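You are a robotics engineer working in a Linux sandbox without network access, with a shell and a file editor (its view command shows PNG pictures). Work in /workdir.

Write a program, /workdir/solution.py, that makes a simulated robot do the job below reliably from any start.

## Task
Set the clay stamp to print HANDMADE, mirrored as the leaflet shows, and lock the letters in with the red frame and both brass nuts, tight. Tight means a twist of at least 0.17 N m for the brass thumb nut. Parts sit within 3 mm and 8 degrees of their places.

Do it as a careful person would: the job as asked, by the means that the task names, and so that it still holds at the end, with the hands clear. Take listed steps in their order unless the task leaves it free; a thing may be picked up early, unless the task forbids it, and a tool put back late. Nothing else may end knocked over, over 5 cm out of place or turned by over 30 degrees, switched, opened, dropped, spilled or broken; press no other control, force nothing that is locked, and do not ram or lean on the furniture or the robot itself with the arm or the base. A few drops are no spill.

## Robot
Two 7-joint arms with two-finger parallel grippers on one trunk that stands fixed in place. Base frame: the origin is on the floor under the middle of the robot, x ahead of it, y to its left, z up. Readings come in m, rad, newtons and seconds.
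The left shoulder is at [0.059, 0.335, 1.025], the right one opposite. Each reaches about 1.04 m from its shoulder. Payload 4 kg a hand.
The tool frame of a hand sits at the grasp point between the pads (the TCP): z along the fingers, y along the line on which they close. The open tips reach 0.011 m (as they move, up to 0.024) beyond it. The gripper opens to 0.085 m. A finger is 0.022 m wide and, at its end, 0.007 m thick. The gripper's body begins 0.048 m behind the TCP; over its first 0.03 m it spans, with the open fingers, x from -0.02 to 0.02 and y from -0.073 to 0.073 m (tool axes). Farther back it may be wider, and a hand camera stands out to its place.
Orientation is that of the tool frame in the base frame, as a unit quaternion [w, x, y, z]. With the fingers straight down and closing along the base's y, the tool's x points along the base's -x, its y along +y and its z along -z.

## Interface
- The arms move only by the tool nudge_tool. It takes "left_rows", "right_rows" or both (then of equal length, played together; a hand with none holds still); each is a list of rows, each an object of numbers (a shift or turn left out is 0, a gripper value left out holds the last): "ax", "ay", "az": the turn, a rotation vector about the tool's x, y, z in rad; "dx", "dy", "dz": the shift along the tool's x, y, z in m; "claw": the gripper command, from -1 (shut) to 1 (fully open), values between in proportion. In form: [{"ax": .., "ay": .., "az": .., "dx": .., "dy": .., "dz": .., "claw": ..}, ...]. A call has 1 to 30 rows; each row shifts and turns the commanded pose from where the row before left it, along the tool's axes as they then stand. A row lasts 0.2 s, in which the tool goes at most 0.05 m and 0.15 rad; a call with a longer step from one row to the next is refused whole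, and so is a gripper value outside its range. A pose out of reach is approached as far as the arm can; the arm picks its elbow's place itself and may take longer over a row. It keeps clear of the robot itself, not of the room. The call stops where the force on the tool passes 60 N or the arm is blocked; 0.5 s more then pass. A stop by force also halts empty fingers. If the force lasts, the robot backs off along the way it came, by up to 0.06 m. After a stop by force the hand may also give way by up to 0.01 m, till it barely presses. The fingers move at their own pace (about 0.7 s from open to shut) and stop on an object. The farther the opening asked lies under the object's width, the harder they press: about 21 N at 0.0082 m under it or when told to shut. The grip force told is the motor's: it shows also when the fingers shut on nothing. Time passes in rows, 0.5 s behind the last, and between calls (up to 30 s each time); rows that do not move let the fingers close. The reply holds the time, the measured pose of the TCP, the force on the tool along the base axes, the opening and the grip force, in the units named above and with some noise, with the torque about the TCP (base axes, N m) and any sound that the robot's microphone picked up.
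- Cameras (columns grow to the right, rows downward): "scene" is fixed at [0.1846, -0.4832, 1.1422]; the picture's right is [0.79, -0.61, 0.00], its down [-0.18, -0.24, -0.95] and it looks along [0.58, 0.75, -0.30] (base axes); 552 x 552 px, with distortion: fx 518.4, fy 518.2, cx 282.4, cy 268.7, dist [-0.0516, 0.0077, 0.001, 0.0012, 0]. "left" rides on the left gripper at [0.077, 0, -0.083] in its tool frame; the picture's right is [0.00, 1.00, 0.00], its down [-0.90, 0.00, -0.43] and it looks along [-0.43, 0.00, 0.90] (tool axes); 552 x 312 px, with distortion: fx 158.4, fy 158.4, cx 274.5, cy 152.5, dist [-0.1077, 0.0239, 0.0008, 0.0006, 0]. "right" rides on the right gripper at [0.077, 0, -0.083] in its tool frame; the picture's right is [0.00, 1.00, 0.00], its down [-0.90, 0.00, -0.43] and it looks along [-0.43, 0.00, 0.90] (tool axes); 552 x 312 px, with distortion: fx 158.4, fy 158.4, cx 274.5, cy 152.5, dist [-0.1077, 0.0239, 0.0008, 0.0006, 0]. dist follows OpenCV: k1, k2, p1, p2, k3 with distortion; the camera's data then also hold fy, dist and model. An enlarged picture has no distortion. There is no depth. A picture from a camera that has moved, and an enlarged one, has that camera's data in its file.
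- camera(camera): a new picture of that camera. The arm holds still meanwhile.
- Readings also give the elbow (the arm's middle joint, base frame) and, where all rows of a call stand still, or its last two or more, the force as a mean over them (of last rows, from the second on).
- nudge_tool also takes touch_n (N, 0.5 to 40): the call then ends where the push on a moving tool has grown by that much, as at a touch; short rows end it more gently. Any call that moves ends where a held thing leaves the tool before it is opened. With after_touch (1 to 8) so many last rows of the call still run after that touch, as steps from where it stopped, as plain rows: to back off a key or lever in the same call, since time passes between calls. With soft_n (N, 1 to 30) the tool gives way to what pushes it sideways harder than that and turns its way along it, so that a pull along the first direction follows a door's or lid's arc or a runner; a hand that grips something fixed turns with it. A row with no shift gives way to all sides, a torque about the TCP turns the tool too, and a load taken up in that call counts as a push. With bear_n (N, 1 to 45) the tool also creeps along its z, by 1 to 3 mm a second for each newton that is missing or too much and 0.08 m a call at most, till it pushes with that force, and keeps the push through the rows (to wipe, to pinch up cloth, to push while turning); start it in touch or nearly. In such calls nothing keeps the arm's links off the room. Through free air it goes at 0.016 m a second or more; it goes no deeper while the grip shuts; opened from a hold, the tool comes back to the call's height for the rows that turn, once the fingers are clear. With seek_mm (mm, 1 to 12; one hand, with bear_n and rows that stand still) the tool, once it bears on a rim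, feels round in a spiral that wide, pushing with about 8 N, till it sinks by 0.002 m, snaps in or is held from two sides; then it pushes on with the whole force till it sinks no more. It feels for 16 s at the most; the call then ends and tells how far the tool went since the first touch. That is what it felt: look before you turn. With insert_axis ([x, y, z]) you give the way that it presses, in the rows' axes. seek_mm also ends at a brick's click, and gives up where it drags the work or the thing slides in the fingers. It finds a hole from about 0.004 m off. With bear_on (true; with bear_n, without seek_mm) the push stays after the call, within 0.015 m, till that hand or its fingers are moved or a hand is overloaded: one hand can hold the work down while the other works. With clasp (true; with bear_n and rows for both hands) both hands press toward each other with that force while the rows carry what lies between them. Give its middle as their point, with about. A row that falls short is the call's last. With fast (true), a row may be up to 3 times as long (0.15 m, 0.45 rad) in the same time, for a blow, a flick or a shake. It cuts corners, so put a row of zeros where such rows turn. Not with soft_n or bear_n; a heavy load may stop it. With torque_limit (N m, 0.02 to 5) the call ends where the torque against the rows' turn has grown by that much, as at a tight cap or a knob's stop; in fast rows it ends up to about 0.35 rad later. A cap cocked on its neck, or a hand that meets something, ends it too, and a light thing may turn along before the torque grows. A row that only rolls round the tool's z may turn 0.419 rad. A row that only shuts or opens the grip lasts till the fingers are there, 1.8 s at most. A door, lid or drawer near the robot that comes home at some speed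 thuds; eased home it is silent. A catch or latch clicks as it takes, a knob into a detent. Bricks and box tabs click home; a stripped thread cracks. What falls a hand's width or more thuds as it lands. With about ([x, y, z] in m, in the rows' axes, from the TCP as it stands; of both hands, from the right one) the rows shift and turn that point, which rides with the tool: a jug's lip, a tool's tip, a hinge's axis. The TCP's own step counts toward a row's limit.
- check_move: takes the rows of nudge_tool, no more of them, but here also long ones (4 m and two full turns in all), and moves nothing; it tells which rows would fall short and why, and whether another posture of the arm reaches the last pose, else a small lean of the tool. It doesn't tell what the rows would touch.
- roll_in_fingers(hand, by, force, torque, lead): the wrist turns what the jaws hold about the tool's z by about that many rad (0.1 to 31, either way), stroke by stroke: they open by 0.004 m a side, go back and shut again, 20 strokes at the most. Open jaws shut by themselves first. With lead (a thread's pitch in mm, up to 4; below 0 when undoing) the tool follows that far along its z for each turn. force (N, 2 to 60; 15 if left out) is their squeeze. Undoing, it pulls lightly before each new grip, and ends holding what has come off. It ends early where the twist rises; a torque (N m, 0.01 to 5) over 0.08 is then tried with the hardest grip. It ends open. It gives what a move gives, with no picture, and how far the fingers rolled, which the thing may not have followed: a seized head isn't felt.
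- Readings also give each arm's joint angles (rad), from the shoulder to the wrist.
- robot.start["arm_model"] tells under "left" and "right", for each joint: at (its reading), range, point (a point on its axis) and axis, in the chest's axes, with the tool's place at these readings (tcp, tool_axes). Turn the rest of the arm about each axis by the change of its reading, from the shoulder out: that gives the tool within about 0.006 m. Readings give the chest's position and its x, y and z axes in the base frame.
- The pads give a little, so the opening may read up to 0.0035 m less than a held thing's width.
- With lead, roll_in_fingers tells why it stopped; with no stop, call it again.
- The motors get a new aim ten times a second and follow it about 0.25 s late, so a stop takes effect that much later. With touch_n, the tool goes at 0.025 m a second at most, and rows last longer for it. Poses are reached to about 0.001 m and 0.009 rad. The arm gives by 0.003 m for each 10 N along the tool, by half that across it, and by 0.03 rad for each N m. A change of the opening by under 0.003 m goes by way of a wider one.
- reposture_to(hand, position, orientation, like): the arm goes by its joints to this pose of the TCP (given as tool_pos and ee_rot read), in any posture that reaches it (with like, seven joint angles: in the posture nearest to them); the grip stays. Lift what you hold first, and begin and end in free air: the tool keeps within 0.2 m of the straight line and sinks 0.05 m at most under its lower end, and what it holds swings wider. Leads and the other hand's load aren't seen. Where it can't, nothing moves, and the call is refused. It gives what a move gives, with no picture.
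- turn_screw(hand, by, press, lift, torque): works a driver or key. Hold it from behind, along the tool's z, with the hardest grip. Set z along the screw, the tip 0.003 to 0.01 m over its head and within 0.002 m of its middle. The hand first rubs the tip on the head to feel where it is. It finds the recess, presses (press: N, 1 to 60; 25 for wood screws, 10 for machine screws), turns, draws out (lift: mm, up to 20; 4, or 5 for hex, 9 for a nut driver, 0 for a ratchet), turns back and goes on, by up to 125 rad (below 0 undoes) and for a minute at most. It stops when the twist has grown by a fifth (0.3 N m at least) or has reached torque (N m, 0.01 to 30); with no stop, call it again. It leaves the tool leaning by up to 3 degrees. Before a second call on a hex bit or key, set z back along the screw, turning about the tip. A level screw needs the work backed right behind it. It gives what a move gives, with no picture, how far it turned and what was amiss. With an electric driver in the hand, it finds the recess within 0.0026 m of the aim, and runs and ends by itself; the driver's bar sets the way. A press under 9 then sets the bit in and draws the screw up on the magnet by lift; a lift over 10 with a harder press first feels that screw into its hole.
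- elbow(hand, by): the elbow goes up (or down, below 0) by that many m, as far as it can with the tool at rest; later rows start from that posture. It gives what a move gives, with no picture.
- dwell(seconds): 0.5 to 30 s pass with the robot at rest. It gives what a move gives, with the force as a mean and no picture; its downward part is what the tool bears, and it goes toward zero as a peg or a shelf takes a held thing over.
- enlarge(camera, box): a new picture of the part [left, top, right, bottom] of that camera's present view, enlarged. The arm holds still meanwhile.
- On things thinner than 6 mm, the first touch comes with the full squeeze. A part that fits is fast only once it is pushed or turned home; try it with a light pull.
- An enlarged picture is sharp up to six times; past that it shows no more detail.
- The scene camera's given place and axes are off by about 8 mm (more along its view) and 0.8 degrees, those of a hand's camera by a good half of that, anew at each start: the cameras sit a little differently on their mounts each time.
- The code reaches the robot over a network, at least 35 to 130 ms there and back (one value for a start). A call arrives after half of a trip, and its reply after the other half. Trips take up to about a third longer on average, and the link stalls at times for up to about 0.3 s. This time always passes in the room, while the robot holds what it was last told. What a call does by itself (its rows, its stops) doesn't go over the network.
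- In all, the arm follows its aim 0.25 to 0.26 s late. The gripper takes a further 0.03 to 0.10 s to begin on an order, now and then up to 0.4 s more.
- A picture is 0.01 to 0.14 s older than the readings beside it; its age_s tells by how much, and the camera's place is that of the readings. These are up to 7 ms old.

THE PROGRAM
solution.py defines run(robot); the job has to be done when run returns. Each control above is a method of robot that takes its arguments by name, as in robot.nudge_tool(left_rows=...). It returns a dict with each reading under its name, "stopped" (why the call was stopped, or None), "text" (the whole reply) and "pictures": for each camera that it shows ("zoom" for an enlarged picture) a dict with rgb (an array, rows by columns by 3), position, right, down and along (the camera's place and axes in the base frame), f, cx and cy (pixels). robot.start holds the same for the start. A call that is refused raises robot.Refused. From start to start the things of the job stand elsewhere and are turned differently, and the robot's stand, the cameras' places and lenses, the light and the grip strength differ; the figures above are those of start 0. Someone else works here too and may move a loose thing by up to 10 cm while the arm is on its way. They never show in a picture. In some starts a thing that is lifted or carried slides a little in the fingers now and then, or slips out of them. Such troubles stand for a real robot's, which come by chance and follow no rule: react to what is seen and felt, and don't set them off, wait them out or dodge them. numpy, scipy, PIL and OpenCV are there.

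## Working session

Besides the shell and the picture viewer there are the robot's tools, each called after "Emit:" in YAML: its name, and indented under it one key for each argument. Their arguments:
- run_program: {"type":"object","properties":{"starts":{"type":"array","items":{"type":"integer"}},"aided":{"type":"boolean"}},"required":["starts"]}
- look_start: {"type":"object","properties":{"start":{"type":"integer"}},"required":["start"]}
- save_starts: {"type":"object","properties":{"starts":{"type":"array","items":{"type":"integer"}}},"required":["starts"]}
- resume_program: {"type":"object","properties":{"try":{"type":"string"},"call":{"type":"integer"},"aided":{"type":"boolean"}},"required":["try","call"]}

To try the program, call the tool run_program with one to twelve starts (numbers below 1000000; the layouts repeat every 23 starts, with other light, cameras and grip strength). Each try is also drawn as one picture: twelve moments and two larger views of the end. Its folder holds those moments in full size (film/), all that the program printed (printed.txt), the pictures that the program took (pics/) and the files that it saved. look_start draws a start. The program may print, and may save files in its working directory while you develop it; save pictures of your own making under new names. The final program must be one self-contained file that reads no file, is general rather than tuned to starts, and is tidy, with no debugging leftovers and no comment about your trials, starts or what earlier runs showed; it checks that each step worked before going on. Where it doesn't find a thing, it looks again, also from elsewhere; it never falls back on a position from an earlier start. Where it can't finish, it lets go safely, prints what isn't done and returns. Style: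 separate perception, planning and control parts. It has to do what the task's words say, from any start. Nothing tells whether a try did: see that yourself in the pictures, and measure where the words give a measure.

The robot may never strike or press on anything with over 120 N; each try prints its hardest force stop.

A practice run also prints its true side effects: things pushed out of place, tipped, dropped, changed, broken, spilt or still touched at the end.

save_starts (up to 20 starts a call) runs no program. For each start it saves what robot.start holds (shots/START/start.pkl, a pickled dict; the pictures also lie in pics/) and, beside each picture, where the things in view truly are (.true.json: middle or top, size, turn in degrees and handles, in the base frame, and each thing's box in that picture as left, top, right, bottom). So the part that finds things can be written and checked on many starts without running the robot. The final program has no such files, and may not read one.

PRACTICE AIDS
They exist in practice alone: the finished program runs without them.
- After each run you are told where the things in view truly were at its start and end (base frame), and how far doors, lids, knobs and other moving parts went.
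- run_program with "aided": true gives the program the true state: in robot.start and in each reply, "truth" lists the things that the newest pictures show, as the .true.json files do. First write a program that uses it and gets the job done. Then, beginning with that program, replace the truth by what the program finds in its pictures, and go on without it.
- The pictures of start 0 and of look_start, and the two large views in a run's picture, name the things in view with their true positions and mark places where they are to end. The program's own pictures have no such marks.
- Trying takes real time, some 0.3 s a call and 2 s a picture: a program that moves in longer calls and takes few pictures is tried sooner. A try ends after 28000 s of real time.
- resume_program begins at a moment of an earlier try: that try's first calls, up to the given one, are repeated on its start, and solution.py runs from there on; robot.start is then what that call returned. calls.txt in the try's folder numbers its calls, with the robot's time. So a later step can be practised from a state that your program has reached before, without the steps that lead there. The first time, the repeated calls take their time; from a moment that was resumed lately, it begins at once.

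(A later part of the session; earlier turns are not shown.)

View /workdir/pics/m1.png

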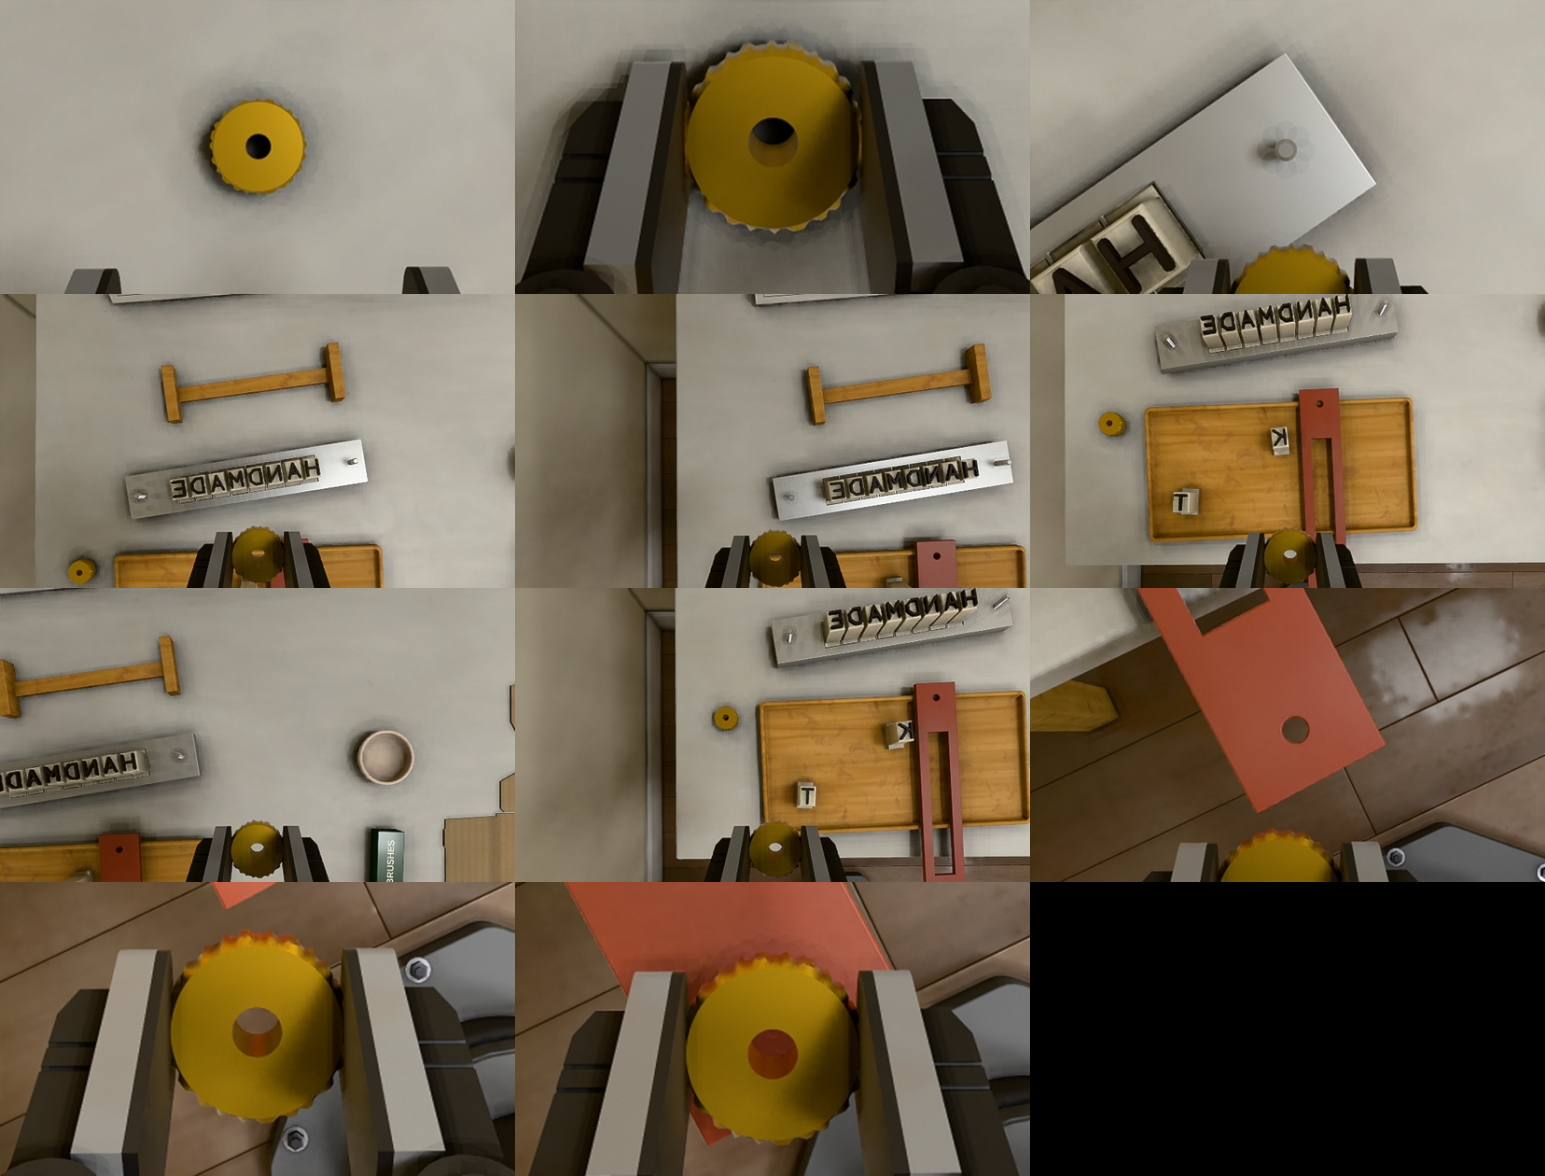

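View /workdir/runs/021_start9/film.png

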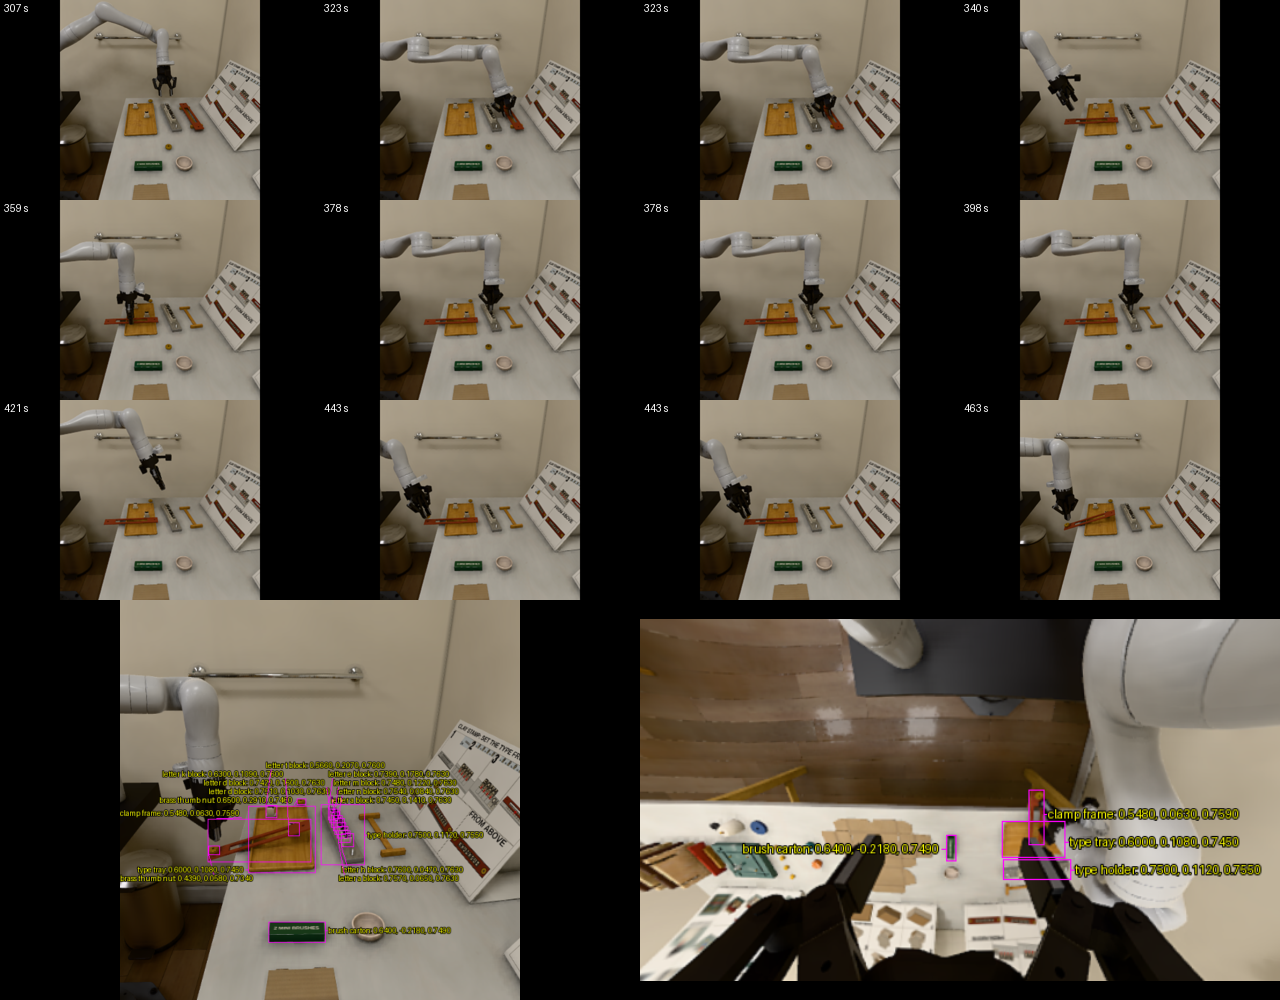

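```bash
cd /workdir; ls runs/021_start9/film; wc -l runs/021_start9/calls.txt; sed -n '250,326p' runs/021_start9/calls.txt | awk '{printf "%s:%s:%s ",$1,$2,substr($4,1,2)}'; echo; sed -n '250,321p' runs/020_start9/calls.txt | awk '{printf "%s:%s:%s ",$1,$2,substr($4,1,2)}'
```

```text
00_307s.png
01_323s.png
02_323s.png
03_340s.png
04_359s.png
05_378s.png
06_378s.png
07_398s.png
08_421s.png
09_443s.png
10_443s.png
11_463s.png
367 runs/021_start9/calls.txt
250:303.0:nu 251:304.0:nu 252:305.4:nu 253:306.5:nu 254:306.6:en 255:306.6:ca 256:308.0:nu 257:309.3:nu 258:311.1:nu 259:311.1:en 260:312.5:nu 261:312.6:en 262:314.2:nu 263:316.1:nu 264:318.7:nu 265:321.6:nu 266:323.0:nu 267:324.1:nu 268:324.2:en 269:326.6:nu 270:328.3:nu 271:329.9:nu 272:331.4:nu 273:335.8:nu 274:336.8:nu 275:338.3:nu 276:340.4:nu 277:340.4:en 278:342.0:nu 279:342.1:en 280:343.7:nu 281:345.8:nu 282:347.5:nu 283:347.6:en 284:349.2:nu 285:349.2:en 286:351.5:nu 287:352.9:nu 288:354.4:nu 289:357.4:nu 290:358.6:nu 291:360.2:nu 292:360.3:en 293:362.5:nu 294:364.1:nu 295:365.5:nu 296:366.9:nu 297:368.9:nu 298:368.9:en 299:370.0:nu 300:371.0:nu 301:371.9:nu 302:372.9:nu 303:373.9:nu 304:374.8:nu 305:375.8:nu 306:376.7:nu 307:377.7:nu 308:378.7:nu 309:378.8:en 310:379.9:nu 311:379.9:en 312:397.1:nu 313:397.9:nu 314:399.2:nu 315:400.7:nu 316:402.1:nu 317:403.4:nu 318:405.2:nu 319:405.2:en 320:406.8:nu 321:406.9:en 322:406.9:ca 323:408.9:nu 324:409.0:en 325:409.8:nu 326:412.1:nu 
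250:303.0:nu 251:304.0:nu 252:305.4:nu 253:306.5:nu 254:306.6:en 255:306.6:ca 256:308.0:nu 257:309.3:nu 258:311.1:nu 259:311.1:en 260:312.5:nu 261:312.6:en 262:314.2:nu 263:316.1:nu 264:318.7:nu 265:321.6:nu 266:323.0:nu 267:324.1:nu 268:324.2:en 269:326.6:nu 270:328.3:nu 271:329.9:nu 272:331.4:nu 273:335.9:nu 274:336.8:nu 275:338.4:nu 276:340.4:nu 277:340.5:en 278:342.0:nu 279:342.1:en 280:343.7:nu 281:345.0:nu 282:346.8:nu 283:346.9:en 284:348.4:nu 285:348.5:en 286:350.2:nu 287:351.6:nu 288:352.9:nu 289:355.2:nu 290:356.4:nu 291:357.9:nu 292:357.9:en 293:359.6:nu 294:360.9:nu 295:362.5:nu 296:364.0:nu 297:366.0:nu 298:366.0:en 299:367.2:nu 300:368.4:nu 301:369.3:nu 302:370.4:nu 303:371.4:nu 304:372.4:nu 305:373.3:nu 306:374.4:nu 307:375.4:nu 308:376.4:nu 309:376.4:en 310:379.0:nu 311:379.1:en 312:386.7:nu 313:388.2:nu 314:389.2:nu 315:390.5:nu 316:391.9:nu 317:393.3:nu 318:395.1:nu 319:395.1:en 320:396.7:nu 321:396.8:en 
```

```bash
cd /workdir && ls && ls runs | tail -8 && wc -l src/*.py && cat src/a_head.py
```

```text
dev
pics
runs
shots
solution.py
src
start0
019_start13
019_start16
019_start20
019_start5
019_start8
019_start9
020_start9
021_start9
  147 src/a_head.py
  394 src/b_perception.py
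  218 src/c_planning.py
  191 src/d_control.py
  267 src/e_looking.py
  295 src/f_job.py
 1512 total
"""Set the clay stamp to print HANDMADE and lock the letters in with the frame and both nuts.

The left arm does the work, guided by its hand camera. Lengths are in m, angles in rad and
poses are 4 x 4 matrices in the base frame.
"""
from collections import namedtuple
from functools import lru_cache

import cv2
import numpy as np
from scipy import ndimage
from scipy.optimize import least_squares
from scipy.spatial.transform import Rotation

MM = 0.001
DEG = np.pi / 180
UP = np.array([0.0, 0.0, 1.0])

WORD = "HANDMADE"

# The parts. Each has its origin in the middle of its underside.
# A block's y runs to the top of its letter; the x of holder, frame and tray is their long side.
TABLE_HEIGHT = 0.74
BLOCK_WIDTH, BODY_DEPTH, FOOT_DEPTH = 16 * MM, 20 * MM, 28 * MM
BLOCK_HEIGHT, FOOT_HEIGHT, GLYPH_RELIEF = 30.5 * MM, 5 * MM, 2.4 * MM
GLYPH_SIZE, STROKE_RADIUS = np.array([10.47, 14.0]) * MM, 1.4 * MM
HOLDER_SIZE = np.array([256, 46, 13]) * MM
POCKET_SIZE, POCKET_PITCH = np.array([17.4, 29.4, 5]) * MM, 19 * MM
STUD_OFFSET, STUD_RADIUS, STUD_TOP = 112 * MM, 3 * MM, 29.5 * MM
FRAME_SIZE, WINDOW_SIZE = np.array([256, 42, 5]) * MM, np.array([152.4, 21.8]) * MM
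FRAME_HOLE_RADIUS, REST_HEIGHT = 3.85 * MM, 14 * MM
NUT_RADIUS, NUT_HEIGHT, THREAD_PITCH = 12.5 * MM, 12 * MM, 1 * MM
NUT_LEAD_IN, TIGHT = 4.5 * MM, 0.17
TRAY_SIZE, TRAY_FLOOR, RIM_WIDTH = np.array([290, 145, 11]) * MM, 4.7 * MM, 6 * MM

# Centre lines of the letters' strokes in a unit square, as they print.
FONT = {
    "H": [[(0, 0), (0, 1)], [(1, 0), (1, 1)], [(0, .5), (1, .5)]],
    "A": [[(0, 0), (.5, 1), (1, 0)], [(.2, .33), (.8, .33)]],
    "N": [[(0, 0), (0, 1), (1, 0), (1, 1)]],
    "D": [[(0, 0), (0, 1), (.6, 1), (1, .75), (1, .25), (.6, 0), (0, 0)]],
    "M": [[(0, 0), (0, 1), (.5, .35), (1, 1), (1, 0)]],
    "E": [[(1, 1), (0, 1), (0, 0), (1, 0)], [(0, .5), (.8, .5)]],
    "K": [[(0, 0), (0, 1)], [(0, .4), (1, 1)], [(.3, .58), (1, 0)]],
    "T": [[(0, 1), (1, 1)], [(.5, 1), (.5, 0)]],
}
SAME_UPSIDE_DOWN = "HN"

# The robot. The "tip" is the point between the ends of the nearly shut fingers.
TIP_BEYOND_TCP = 24 * MM
WRIST_BEHIND_TIP = 333.5 * MM
SHOULDER_ON_CHEST = np.array([0.059, 0.335, 0.0])
WRIST_REACH = 0.727
AZIMUTH_RANGE = (-172 * DEG, 135 * DEG)
ELBOW_LIMIT = 0.44
FINGER_HALF_WIDTH = 11 * MM
FULL_OPENING = 85 * MM
CAMERA_TILT = 25.5 * DEG
HOME_PLACE, HOME_JOINTS = (0.40, 0.28, 1.05), (0.14, 0.08, 0.0, 1.68, 0.0, 1.38, 1.43)
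PARKING_PLACE = (0.28, -0.20, 1.15)
TRAVEL_HEIGHT = 60 * MM

# Views for calibrating the camera: place along the tray, azimuth and lean in degrees, distance.
CALIBRATION_VIEWS = [(-0.07, 0, 25.5, 0.165), (0.07, 0, 25.5, 0.165), (-0.04, 70, 10, 0.16), (0.0, 0, 45, 0.18),
                     (0.03, -30, 0, 0.15), (0.04, -75, 40, 0.18), (0.06, -90, 25.5, 0.155), (-0.06, -90, 25.5, 0.155),
                     (0.0, -165, 0, 0.15), (0.0, -90, 25.5, 0.26)]


class Trouble(Exception):
    """A step did not work out."""


# ---------------------------------------------------------------- geometry

def turn(x=0.0, y=0.0, z=0.0):
    return Rotation.from_rotvec([x, y, z]).as_matrix()


def rotation_vector(matrix):
    return Rotation.from_matrix(matrix).as_rotvec()


def pose(position=(0, 0, 0), rotation=np.eye(3)):
    result = np.eye(4)
    result[:3, :3], result[:3, 3] = rotation, position
    return result


def level_pose(position, yaw):
    return pose(position, turn(z=yaw))


def raised(p, height):
    return pose(height * UP) @ p


def at_height(p, height):
    return raised(p, height - p[2, 3])


def small_motion(twist):
    return pose(twist[:3], turn(*twist[3:]))


def place_of(p):
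    return p[:3, 3].copy()


def yaw_of(p):
    return np.arctan2(p[1, 0], p[0, 0])


def tilt_of(p):
    return np.arccos(np.clip(p[2, 2], -1, 1))


def apply(p, points):
    return np.asarray(points) @ p[:3, :3].T + p[:3, 3]


def inverse(p):
    return np.linalg.inv(p)


def wrap(angle, period=2 * np.pi):
    return (angle + period / 2) % period - period / 2


def flat_distance(a, b):
    return float(np.hypot(a[0] - b[0], a[1] - b[1]))


class Posture(namedtuple("Posture", "azimuth lean roll", defaults=(0.0, 0.0))):
    """How the hand is held: the camera's side points to the azimuth, the fingers lean toward
    that side about the closing line, and roll tips the closing line out of the level."""

    def rotation(self):
        return turn(z=self.azimuth) @ turn(x=self.roll) @ turn(y=-self.lean) @ np.diag([1.0, -1.0, -1.0])

    @staticmethod
    def of(tip, near=sum(AZIMUTH_RANGE) / 2):
        azimuth = near + wrap(np.arctan2(tip[1, 1], tip[0, 1]) + np.pi / 2 - near)
        ahead, aside, up = turn(z=-azimuth) @ tip[:3, 2]
        return Posture(azimuth, np.arctan2(ahead, np.hypot(aside, up)), np.arctan2(aside, -up))

    def at(self, position):
        return pose(position, self.rotation())
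```

```bash
cd /workdir && cat src/b_perception.py
```

```text
# ---------------------------------------------------------------- perception: models

# Points on a part's top edge, their outward normals, how far a wall of the same colour
# hangs below them, and the colour channel in which the part stands out.
Outline = namedtuple("Outline", "points normals wall channel")
Box = namedtuple("Box", "pose half")
Block = namedtuple("Block", "letter pose")


def rectangle(middle, size, height, wall, channel, hole=False, spacing=2 * MM):
    points, normals = [], []
    for axis in (0, 1):
        length = size[1 - axis] - 2 * spacing
        for along in np.linspace(-length / 2, length / 2, int(length / spacing) + 1):
            for side in (-1, 1):
                normal = side * np.eye(3)[axis]
                points.append(np.r_[middle, height] + normal * size[axis] / 2 + along * np.eye(3)[1 - axis])
                normals.append(-normal if hole else normal)
    return Outline(np.array(points), np.array(normals), wall, channel)


def circle(middle, radius, height, wall, channel, hole=False, count=32):
    angles = np.linspace(0, 2 * np.pi, count, endpoint=False)
    normals = np.c_[np.cos(angles), np.sin(angles), np.zeros(count)]
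    return Outline(np.r_[middle, height] + radius * normals, -normals if hole else normals, wall, channel)


def strokes(letter):
    mirrored = [(np.array(line, float) - 0.5) * GLYPH_SIZE * [-1, 1] for line in FONT[letter]]
    return [(a, b) for line in mirrored for a, b in zip(line, line[1:])]


def distance_to_strokes(letter, points):
    distances = []
    for a, b in strokes(letter):
        along = np.clip((points - a) @ (b - a) / ((b - a) @ (b - a)), 0, 1)
        distances.append(np.linalg.norm(points - a - along[..., None] * (b - a), axis=-1))
    return np.min(distances, axis=0)


@lru_cache(None)
def glyph_model(letter):
    spine, normals = [], []
    for a, b in strokes(letter):
        length = np.linalg.norm(b - a)
        along = (b - a) / length
        across = np.array([along[1], -along[0]])
        for t in np.linspace(0, 1, int(length / MM) + 1):
            spine += [a + t * (b - a)] * 2
            normals += [across, -across]
        spine += [a, b]
        normals += [-along, along]
    spine, normals = np.array(spine), np.array(normals)
    clear = distance_to_strokes(letter, spine + normals * (STROKE_RADIUS + 1.2 * MM)) > STROKE_RADIUS + 1.1 * MM
    edge, flat = (spine + normals * STROKE_RADIUS)[clear], np.zeros(clear.sum())
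    return [Outline(np.c_[edge, flat + BLOCK_HEIGHT], np.c_[normals[clear], flat], GLYPH_RELIEF, "dark")]


def pocket_pose(index):
    """Where a block stands in the holder; the first one is on the right."""
    along = ((len(WORD) - 1) / 2 - index) * POCKET_PITCH
    return pose([along, 0, HOLDER_SIZE[2] - POCKET_SIZE[2]])


def pockets_model(indices):
    return [rectangle(pocket_pose(i)[:2, 3], POCKET_SIZE, HOLDER_SIZE[2], 0, "light", hole=True) for i in indices]


def moved_model(model, p):
    return [o._replace(points=apply(p, o.points), normals=o.normals @ p[:3, :3].T) for o in model]


def holder_model(filled, indices=range(len(WORD))):
    """The holder's pockets, of which so many hold their letter."""
    letters = [o for i in indices if i < filled for o in moved_model(glyph_model(WORD[i]), pocket_pose(i))]
    return letters + pockets_model([i for i in indices if i >= filled])


def holder_sides_model():
    return [rectangle([0, 0], HOLDER_SIZE, HOLDER_SIZE[2], 0, "light")]


def frame_model():
    top = FRAME_SIZE[2]
    holes = [circle([side * STUD_OFFSET, 0], FRAME_HOLE_RADIUS, top, top, "red", True, 12) for side in (-1, 1)]
    return [rectangle([0, 0], FRAME_SIZE, top, top, "red", spacing=3 * MM),
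            rectangle([0, 0], WINDOW_SIZE, top, top, "red", hole=True, spacing=3 * MM)] + holes


def nut_model():
    return [circle([0, 0], NUT_RADIUS - 0.4 * MM, NUT_HEIGHT, NUT_HEIGHT, "yellow", count=48),
            circle([0, 0], STUD_RADIUS, NUT_HEIGHT, 0, "yellow", hole=True, count=24)]


def tray_model():
    return [rectangle([0, 0], TRAY_SIZE, TRAY_SIZE[2] - 2 * MM, TRAY_SIZE[2] - 2 * MM, "yellow", spacing=8 * MM)]


def block_box(p):
    return Box(p @ pose([0, 0, BLOCK_HEIGHT / 2]), np.array([BLOCK_WIDTH, FOOT_DEPTH, BLOCK_HEIGHT]) / 2 + 0.3 * MM)


def gripper_boxes(tip, opening):
    boxes = [Box(tip @ pose([0, 0, -0.095]), np.array([0.04, 0.075, 0.02]))]
    for side in (-1, 1):
        boxes.append(Box(tip @ pose([0, side * (opening / 2 + 0.005), -0.024]), np.array([0.0115, 0.0048, 0.0245])))
        boxes.append(Box(tip @ pose([0, side * (opening / 2 + 0.022), -0.056]), np.array([0.018, 0.021, 0.03])))
    return boxes


def hidden(eye, points, boxes):
    """Which points have one of the boxes between them and the eye."""
    result = np.zeros(points.shape[:-1], bool)
    for box in boxes:
        into = inverse(box.pose)
        start = apply(into, eye)
        rays = apply(into, points) - start + 1e-12
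        a, b = (-box.half - start) / rays, (box.half - start) / rays
        enter, leave = np.minimum(a, b).max(-1), np.maximum(a, b).min(-1)
        result |= (enter < leave) & (enter < 1) & (leave > 0)
    return result


# ---------------------------------------------------------------- perception: pictures

def told_pose(picture):
    axes = np.column_stack([picture["right"], picture["down"], picture["along"]])
    return pose(picture["position"], Rotation.from_matrix(axes).as_matrix())


class View:
    """An enlarged picture with the pose of the camera that took it."""

    def __init__(self, picture, blockers, mount_error, white):
        self.told = told_pose(picture)
        self.camera = self.told @ mount_error
        self.f, self.centre = picture["f"], np.array([picture["cx"], picture["cy"]])
        self.blockers = blockers
        r, g, b = np.moveaxis(picture["rgb"].astype(np.float32) / white.astype(np.float32), 2, 0)
        light = np.log((r + g) / 2 + 0.15)
        self.channels = {"bright": r, "pale": np.log(b + 0.15), "light": light, "dark": -light,
                         "red": r - 1.6 * g + 0.6 * b, "yellow": (r + g) / 2 - b}
        self.size = np.array(light.shape[::-1])

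    @property
    def eye(self):
        return place_of(self.camera)

    def project(self, points, camera=None):
        local = apply(inverse(self.camera if camera is None else camera), points)
        return self.f * local[..., :2] / np.maximum(local[..., 2:], 1e-6) + self.centre

    def sees(self, points, blockers=()):
        pixels = self.project(points)
        inside = ((pixels > 2) & (pixels < self.size - 3)).all(-1)
        return inside & ~hidden(self.eye, points, list(self.blockers) + list(blockers))

    def pixels_per_metre(self, point):
        return self.f / max(apply(inverse(self.camera), point)[2], 1e-3)

    def sample(self, channel, pixels, blur=0.0):
        image = self.channels[channel]
        if blur > 0.3:
            image = cv2.GaussianBlur(image, (0, 0), blur)
        return cv2.remap(image, pixels.astype(np.float32), None, cv2.INTER_LINEAR, borderMode=cv2.BORDER_REPLICATE)

    def flatten(self, channel, plane, half, cell):
        """The picture redrawn on a plane, rows along its y; and which cells are in sight."""
        x, y = (np.arange(-n, n + 1) * cell for n in np.ceil(np.asarray(half) / cell))
        points = apply(plane, np.stack(np.broadcast_arrays(x[None], y[:, None], 0.0), -1))
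        blur = 0.4 * cell * self.pixels_per_metre(place_of(plane))
        coarse = self.sees(points[::3, ::3])
        seen = np.repeat(np.repeat(coarse, 3, 0), 3, 1)[:len(y), :len(x)]
        return self.sample(channel, self.project(points), blur), seen


def white_of(picture):
    """The colour of the table, which fills most of a wide view."""
    pixels = picture["rgb"].reshape(-1, 3).astype(float)
    pale = pixels[pixels.min(1) > 0.55 * pixels.max(1)]
    return np.median(pale[pale.sum(1) > np.percentile(pale.sum(1), 30)], axis=0)


def silhouette(outline, p, eye):
    """The outline where the eye sees it end: at the foot of walls that face the eye."""
    points, normals = apply(p, outline.points), outline.normals @ p[:3, :3].T
    facing = ((eye - points) * normals).sum(1) > 0
    return points - np.outer(facing * outline.wall, p[:3, 2]), normals


def spot(view, model, guess, span, cell, yaws=(0.0,), count=1):
    """The poses in the plane of the guess at which the model's edges best match the picture."""
    extent = max(np.linalg.norm(o.points[:, :2], axis=1).max() for o in model)
    margin = int(np.ceil(extent / cell)) + 2
    steps = np.ceil(np.broadcast_to(span, 2) / cell)
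    layers = {}
    for outline in model:
        layers.setdefault((outline.channel, round(outline.points[0, 2], 4)), []).append(outline)
    slopes = {}
    for channel, height in layers:
        image, seen = view.flatten(channel, guess @ pose([0, 0, height]), (steps + margin - 0.5) * cell, cell)
        falling = -np.dstack([ndimage.gaussian_filter(image, 0.8, order=order) for order in ((0, 1), (1, 0))])
        strength = np.hypot(np.linalg.norm(falling, axis=2), 0.03)
        slopes[channel, height] = (falling * (seen / strength)[..., None]).astype(np.float32)
    eye, total = apply(inverse(guess), view.eye), sum(len(o.points) for o in model)
    best, best_yaw = -np.inf, 0.0
    for yaw in yaws:
        score = 0
        for key, outlines in layers.items():
            template = np.zeros((2 * margin + 1, 2 * margin + 1, 2), np.float32)
            for outline in outlines:
                points, normals = silhouette(outline, level_pose([0, 0, 0], yaw), eye)
                flat = eye[:2] + (points[:, :2] - eye[:2]) * (eye[2] - key[1]) / (eye[2] - points[:, 2:])
                columns, rows = np.clip(np.round(flat / cell).astype(int) + margin, 0, 2 * margin).T
                np.add.at(template, (rows, columns), normals[:, :2] / total)
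            score = score + cv2.matchTemplate(slopes[key], template, cv2.TM_CCORR)
        best_yaw, best = np.where(score > best, yaw, best_yaw), np.maximum(score, best)
    peaks = np.argwhere(best == ndimage.maximum_filter(best, int(0.01 / cell) | 1))
    peaks = sorted(peaks, key=lambda rc: -best[tuple(rc)])[:count]
    return [(float(best[r, c]), guess @ level_pose([*((np.array([c, r]) - steps) * cell), 0], best_yaw[r, c]))
            for r, c in peaks]


Edges = namedtuple("Edges", "slopes gaps strong pixel")


def edges_near(view, outline, p, radius, blockers):
    """For each point of the outline in sight, the gap to the nearest edge in the picture
    and how that gap changes as the part moves."""
    points, normals = silhouette(outline, p, view.eye)
    seen = view.sees(points + normals * 0.7 * MM, blockers) & view.sees(points - normals * 0.3 * MM, blockers)
    if not seen.any():
        return None
    points, normals = points[seen], normals[seen]
    pixels, tiny = view.project(points), 1e-5
    scale = view.pixels_per_metre(points.mean(0))
    along = view.project(points + np.cross(p[:3, 2], normals) * tiny) - pixels
    along /= np.linalg.norm(along, axis=1)[:, None]
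    out = along[:, ::-1] * [1, -1]
    out *= np.sign(((view.project(points + normals * tiny) - pixels) * out).sum(1))[:, None]

    reach = max(radius * scale, 1.5)
    offsets = np.linspace(-1.5 * reach, 1.5 * reach, 61)
    spacing, blur = offsets[1] - offsets[0], max(0.7, reach / 8)
    lines = pixels[:, None] + offsets[None, :, None] * out[:, None]
    profile = sum(view.sample(outline.channel, lines + side * along[:, None]) for side in (-1, 0, 1)) / 3
    fall = -ndimage.gaussian_filter1d(profile, blur / spacing, axis=1, order=1, mode="nearest") / spacing
    peak = np.clip((fall * np.exp(-0.5 * (offsets / reach) ** 2)).argmax(1), 2, len(offsets) - 3)
    rows = np.arange(len(peak))
    peak = np.clip(peak + np.argmax([fall[rows, peak + k] for k in (-1, 0, 1)], axis=0) - 1, 1, len(offsets) - 2)
    a, b, c = (fall[rows, peak + k] for k in (-1, 0, 1))
    gaps = offsets[peak] + spacing * np.clip(0.5 * (a - c) / np.minimum(a - 2 * b + c, -1e-9), -1, 1)

    local = apply(inverse(p), points)
    slopes = [((view.project(apply(p @ small_motion(twist), local)) - pixels) * out).sum(1) / tiny
              for twist in np.eye(6) * tiny]
    return Edges(np.array(slopes).T / scale, gaps / scale, b * blur * 2.5 > 0.04, np.full(len(gaps), 1 / scale))


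Fit = namedtuple("Fit", "pose agreement count")

# How far a fit may leave its guess: shifts along x, y, z and turns about them.
UNTURNED = np.array([0.02, 0.02, 0, 0, 0, 0])
LYING_FLAT = np.array([0.02, 0.02, 0, 0, 0, 0.3])
AT_ANY_HEIGHT = np.array([0.02, 0.02, 0.02, 0, 0, 0.3])
ANYHOW = np.array([0.02, 0.02, 0.02, 0.3, 0.3, 0.3])


def refine(views, model, guess, freedom, radius, blockers=()):
    """Moves the model until its edges lie on those in the pictures."""
    p, free, travelled = guess, freedom > 0, np.zeros(6)
    for reach in np.maximum(radius * np.array([1, 1, 0.7, 0.5, 0.35, 0.25, 0.25]), 0.4 * MM):
        found = [edges_near(view, outline, p, reach, blockers) for view in views for outline in model]
        found = [edges for edges in found if edges is not None]
        if not found:
            return Fit(p, 0.0, 0)
        slopes, gaps, strong, pixel = map(np.concatenate, zip(*found))
        slopes, step, prior = slopes[:, free], np.zeros(free.sum()), 1 / freedom[free] ** 2
        noise = np.maximum(0.5 * pixel, 0.12 * MM)
        for tolerance in (reach, reach / 2, reach / 4):
            weights = strong / (1 + ((gaps - slopes @ step) / np.maximum(tolerance, noise)) ** 2) / noise ** 2
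            normal = slopes.T @ (slopes * weights[:, None]) + np.diag(prior)
            step = np.linalg.solve(normal, slopes.T @ (weights * gaps) - prior * travelled[free])
        twist = np.zeros(6)
        twist[free] = step
        p, travelled = p @ small_motion(twist), travelled + twist
    agreeing = strong & (np.abs(gaps - slopes @ step) < np.maximum(0.8 * pixel, 0.35 * MM))
    return Fit(p, float(agreeing.mean()), int(agreeing.sum()))


GLYPH_CELL, GLYPH_CELLS = 0.6 * MM, 19


@lru_cache(None)
def glyph_templates():
    """Each letter at each turn, drawn about its centre of area, and the block's face as a mask."""
    steps = np.arange(-GLYPH_CELLS, GLYPH_CELLS + 1) * GLYPH_CELL
    grid = np.stack(np.meshgrid(steps, steps), -1).reshape(-1, 2)
    labels, images, masks = [], [], []
    for letter in FONT:
        middle = grid[distance_to_strokes(letter, grid) < STROKE_RADIUS].mean(0)
        for yaw in np.arange(-180, 180, 6) * DEG:
            points = grid @ turn(z=yaw)[:2, :2] + middle
            mask = (np.abs(points) < [BLOCK_WIDTH / 2 - 0.4 * MM, BODY_DEPTH / 2 - 0.4 * MM]).all(1)
            image = np.clip((STROKE_RADIUS + 0.2 * MM - distance_to_strokes(letter, points)) / (1.4 * MM) + 0.5, 0, 1)
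            image = (image - image[mask].mean()) * mask
            labels.append((letter, yaw, middle))
            images.append(image / np.linalg.norm(image))
            masks.append(mask)
    return labels, np.array(images), np.array(masks, float)


def dark_on_pale(view, letter, p):
    """How much paler the block's face is than the letter's strokes."""
    points, normals = silhouette(glyph_model(letter)[0], p, view.eye)
    face = view.sample("pale", view.project(points + normals * 0.9 * MM)[None])
    ink = view.sample("pale", view.project(points - normals * STROKE_RADIUS)[None])
    return np.median(face) - np.median(ink)


def read_glyph(view, shadings, pixel, position, floor):
    """The block that best explains the patch of ink about a pixel, if one does."""
    labels, templates, masks = glyph_templates()
    shifts = np.array([(x, y) for x in range(-2, 3) for y in range(-2, 3)]) * 1.1
    patches = np.array([cv2.getRectSubPix(image, (2 * GLYPH_CELLS + 1,) * 2, tuple(pixel + shift)).ravel()
                        for image in shadings for shift in shifts]).T
    spread = masks @ patches ** 2 - (masks @ patches) ** 2 / masks.sum(1, keepdims=True)
    scores = templates @ patches / np.sqrt(np.maximum(spread, 1e-6))
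    candidates = {}
    for index in np.argsort(-scores.max(1))[:40]:
        letter, yaw, middle = labels[index]
        if letter in candidates or scores[index].max() < max(0.74, scores.max() - 0.06):
            continue
        place = position + shifts[scores[index].argmax() % len(shifts)] * GLYPH_CELL - turn(z=yaw)[:2, :2] @ middle
        fit = refine([view], glyph_model(letter), level_pose([*place, floor], yaw), LYING_FLAT, 1.3 * MM)
        sound = fit.count > 0.6 * len(glyph_model(letter)[0].points) and dark_on_pale(view, letter, fit.pose) > 0.25
        candidates[letter] = (sound * (scores[index].max() + 0.3 * fit.agreement), Block(letter, fit.pose))
    merit, block = max(candidates.values(), key=lambda c: c[0], default=(0, None))
    return block if merit > 0 else None


def read_blocks(view, middle, half, floor):
    """The upright blocks in a stretch of the picture, taken to stand at the floor's height."""
    plane = pose([middle[0], middle[1], floor + BLOCK_HEIGHT - GLYPH_RELIEF / 2])
    bright, seen = view.flatten("bright", plane, half, GLYPH_CELL)
    if not seen.any():
        return []
    ink = np.clip(1 - bright / np.percentile(bright[seen], 60), 0, 1).astype(np.float32)
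    shadings = (ink, -np.log(np.clip(1 - ink, 0.1, 0.6)))
    blocks = []
    for threshold in (0.35, 0.45, 0.55, 0.65):
        patches, _ = ndimage.label((ink > threshold) & seen, np.ones((3, 3)))
        for index, area in enumerate(ndimage.find_objects(patches), 1):
            size = np.array(patches[area].shape) * GLYPH_CELL
            if size.min() < 9 * MM or size.max() > 25 * MM:
                continue
            pixel = np.argwhere(patches[area] == index).mean(0)[::-1] + [area[1].start, area[0].start]
            position = middle[:2] + (pixel - (np.array(ink.shape[::-1]) - 1) / 2) * GLYPH_CELL
            if all(flat_distance(place_of(block.pose), position) > 10 * MM for block in blocks):
                blocks += filter(None, [read_glyph(view, shadings, pixel, position, floor)])
    return blocks


def calibrate_mount(views, middle, floor, mount_error):
    """The camera's error on its mount and the height of the floor under some blocks, from many
    views of them; also the scatter that is left and the number of views that counted."""
    twist = np.r_[place_of(mount_error), rotation_vector(mount_error[:3, :3])]
    for _ in range(2):
        letters, places, sightings = [], [], []
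        for view in views:
            view.camera = view.told @ small_motion(twist)
            for block in read_blocks(view, middle, (0.16, 0.16), floor):
                top = apply(block.pose, [0, 0, BLOCK_HEIGHT])
                same = [i for i, place in enumerate(places) if letters[i] == block.letter and flat_distance(place, top) < 0.025]
                if not same:
                    letters.append(block.letter)
                    places.append(top[:2])
                sightings.append((view, same[0] if same else len(places) - 1, view.project(top), view.pixels_per_metre(top)))
        if len(sightings) < len(places) + 8:
            return mount_error, floor, np.inf, 0
        start = np.r_[twist, floor + BLOCK_HEIGHT, np.ravel(places)]

        def misses(x):
            error, tops = small_motion(x[:6]), np.c_[x[7:].reshape(-1, 2), np.full(len(places), x[6])]
            seen = [(view.project(tops[i], view.told @ error) - pixel) / scale for view, i, pixel, scale in sightings]
            return np.r_[np.ravel(seen) / MM, x[:6] * 5, x[6:] - start[6:]]

        rough = least_squares(misses, start, loss="soft_l1", f_scale=0.3, x_scale=MM)
        solved = least_squares(misses, rough.x, loss="cauchy", f_scale=0.3, x_scale=MM)
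        twist, floor = solved.x[:6], solved.x[6] - BLOCK_HEIGHT
    scatter = np.median(np.abs(solved.fun[:2 * len(sightings)])) * MM
    return small_motion(twist), floor, scatter, len({id(sighting[0]) for sighting in sightings})
```

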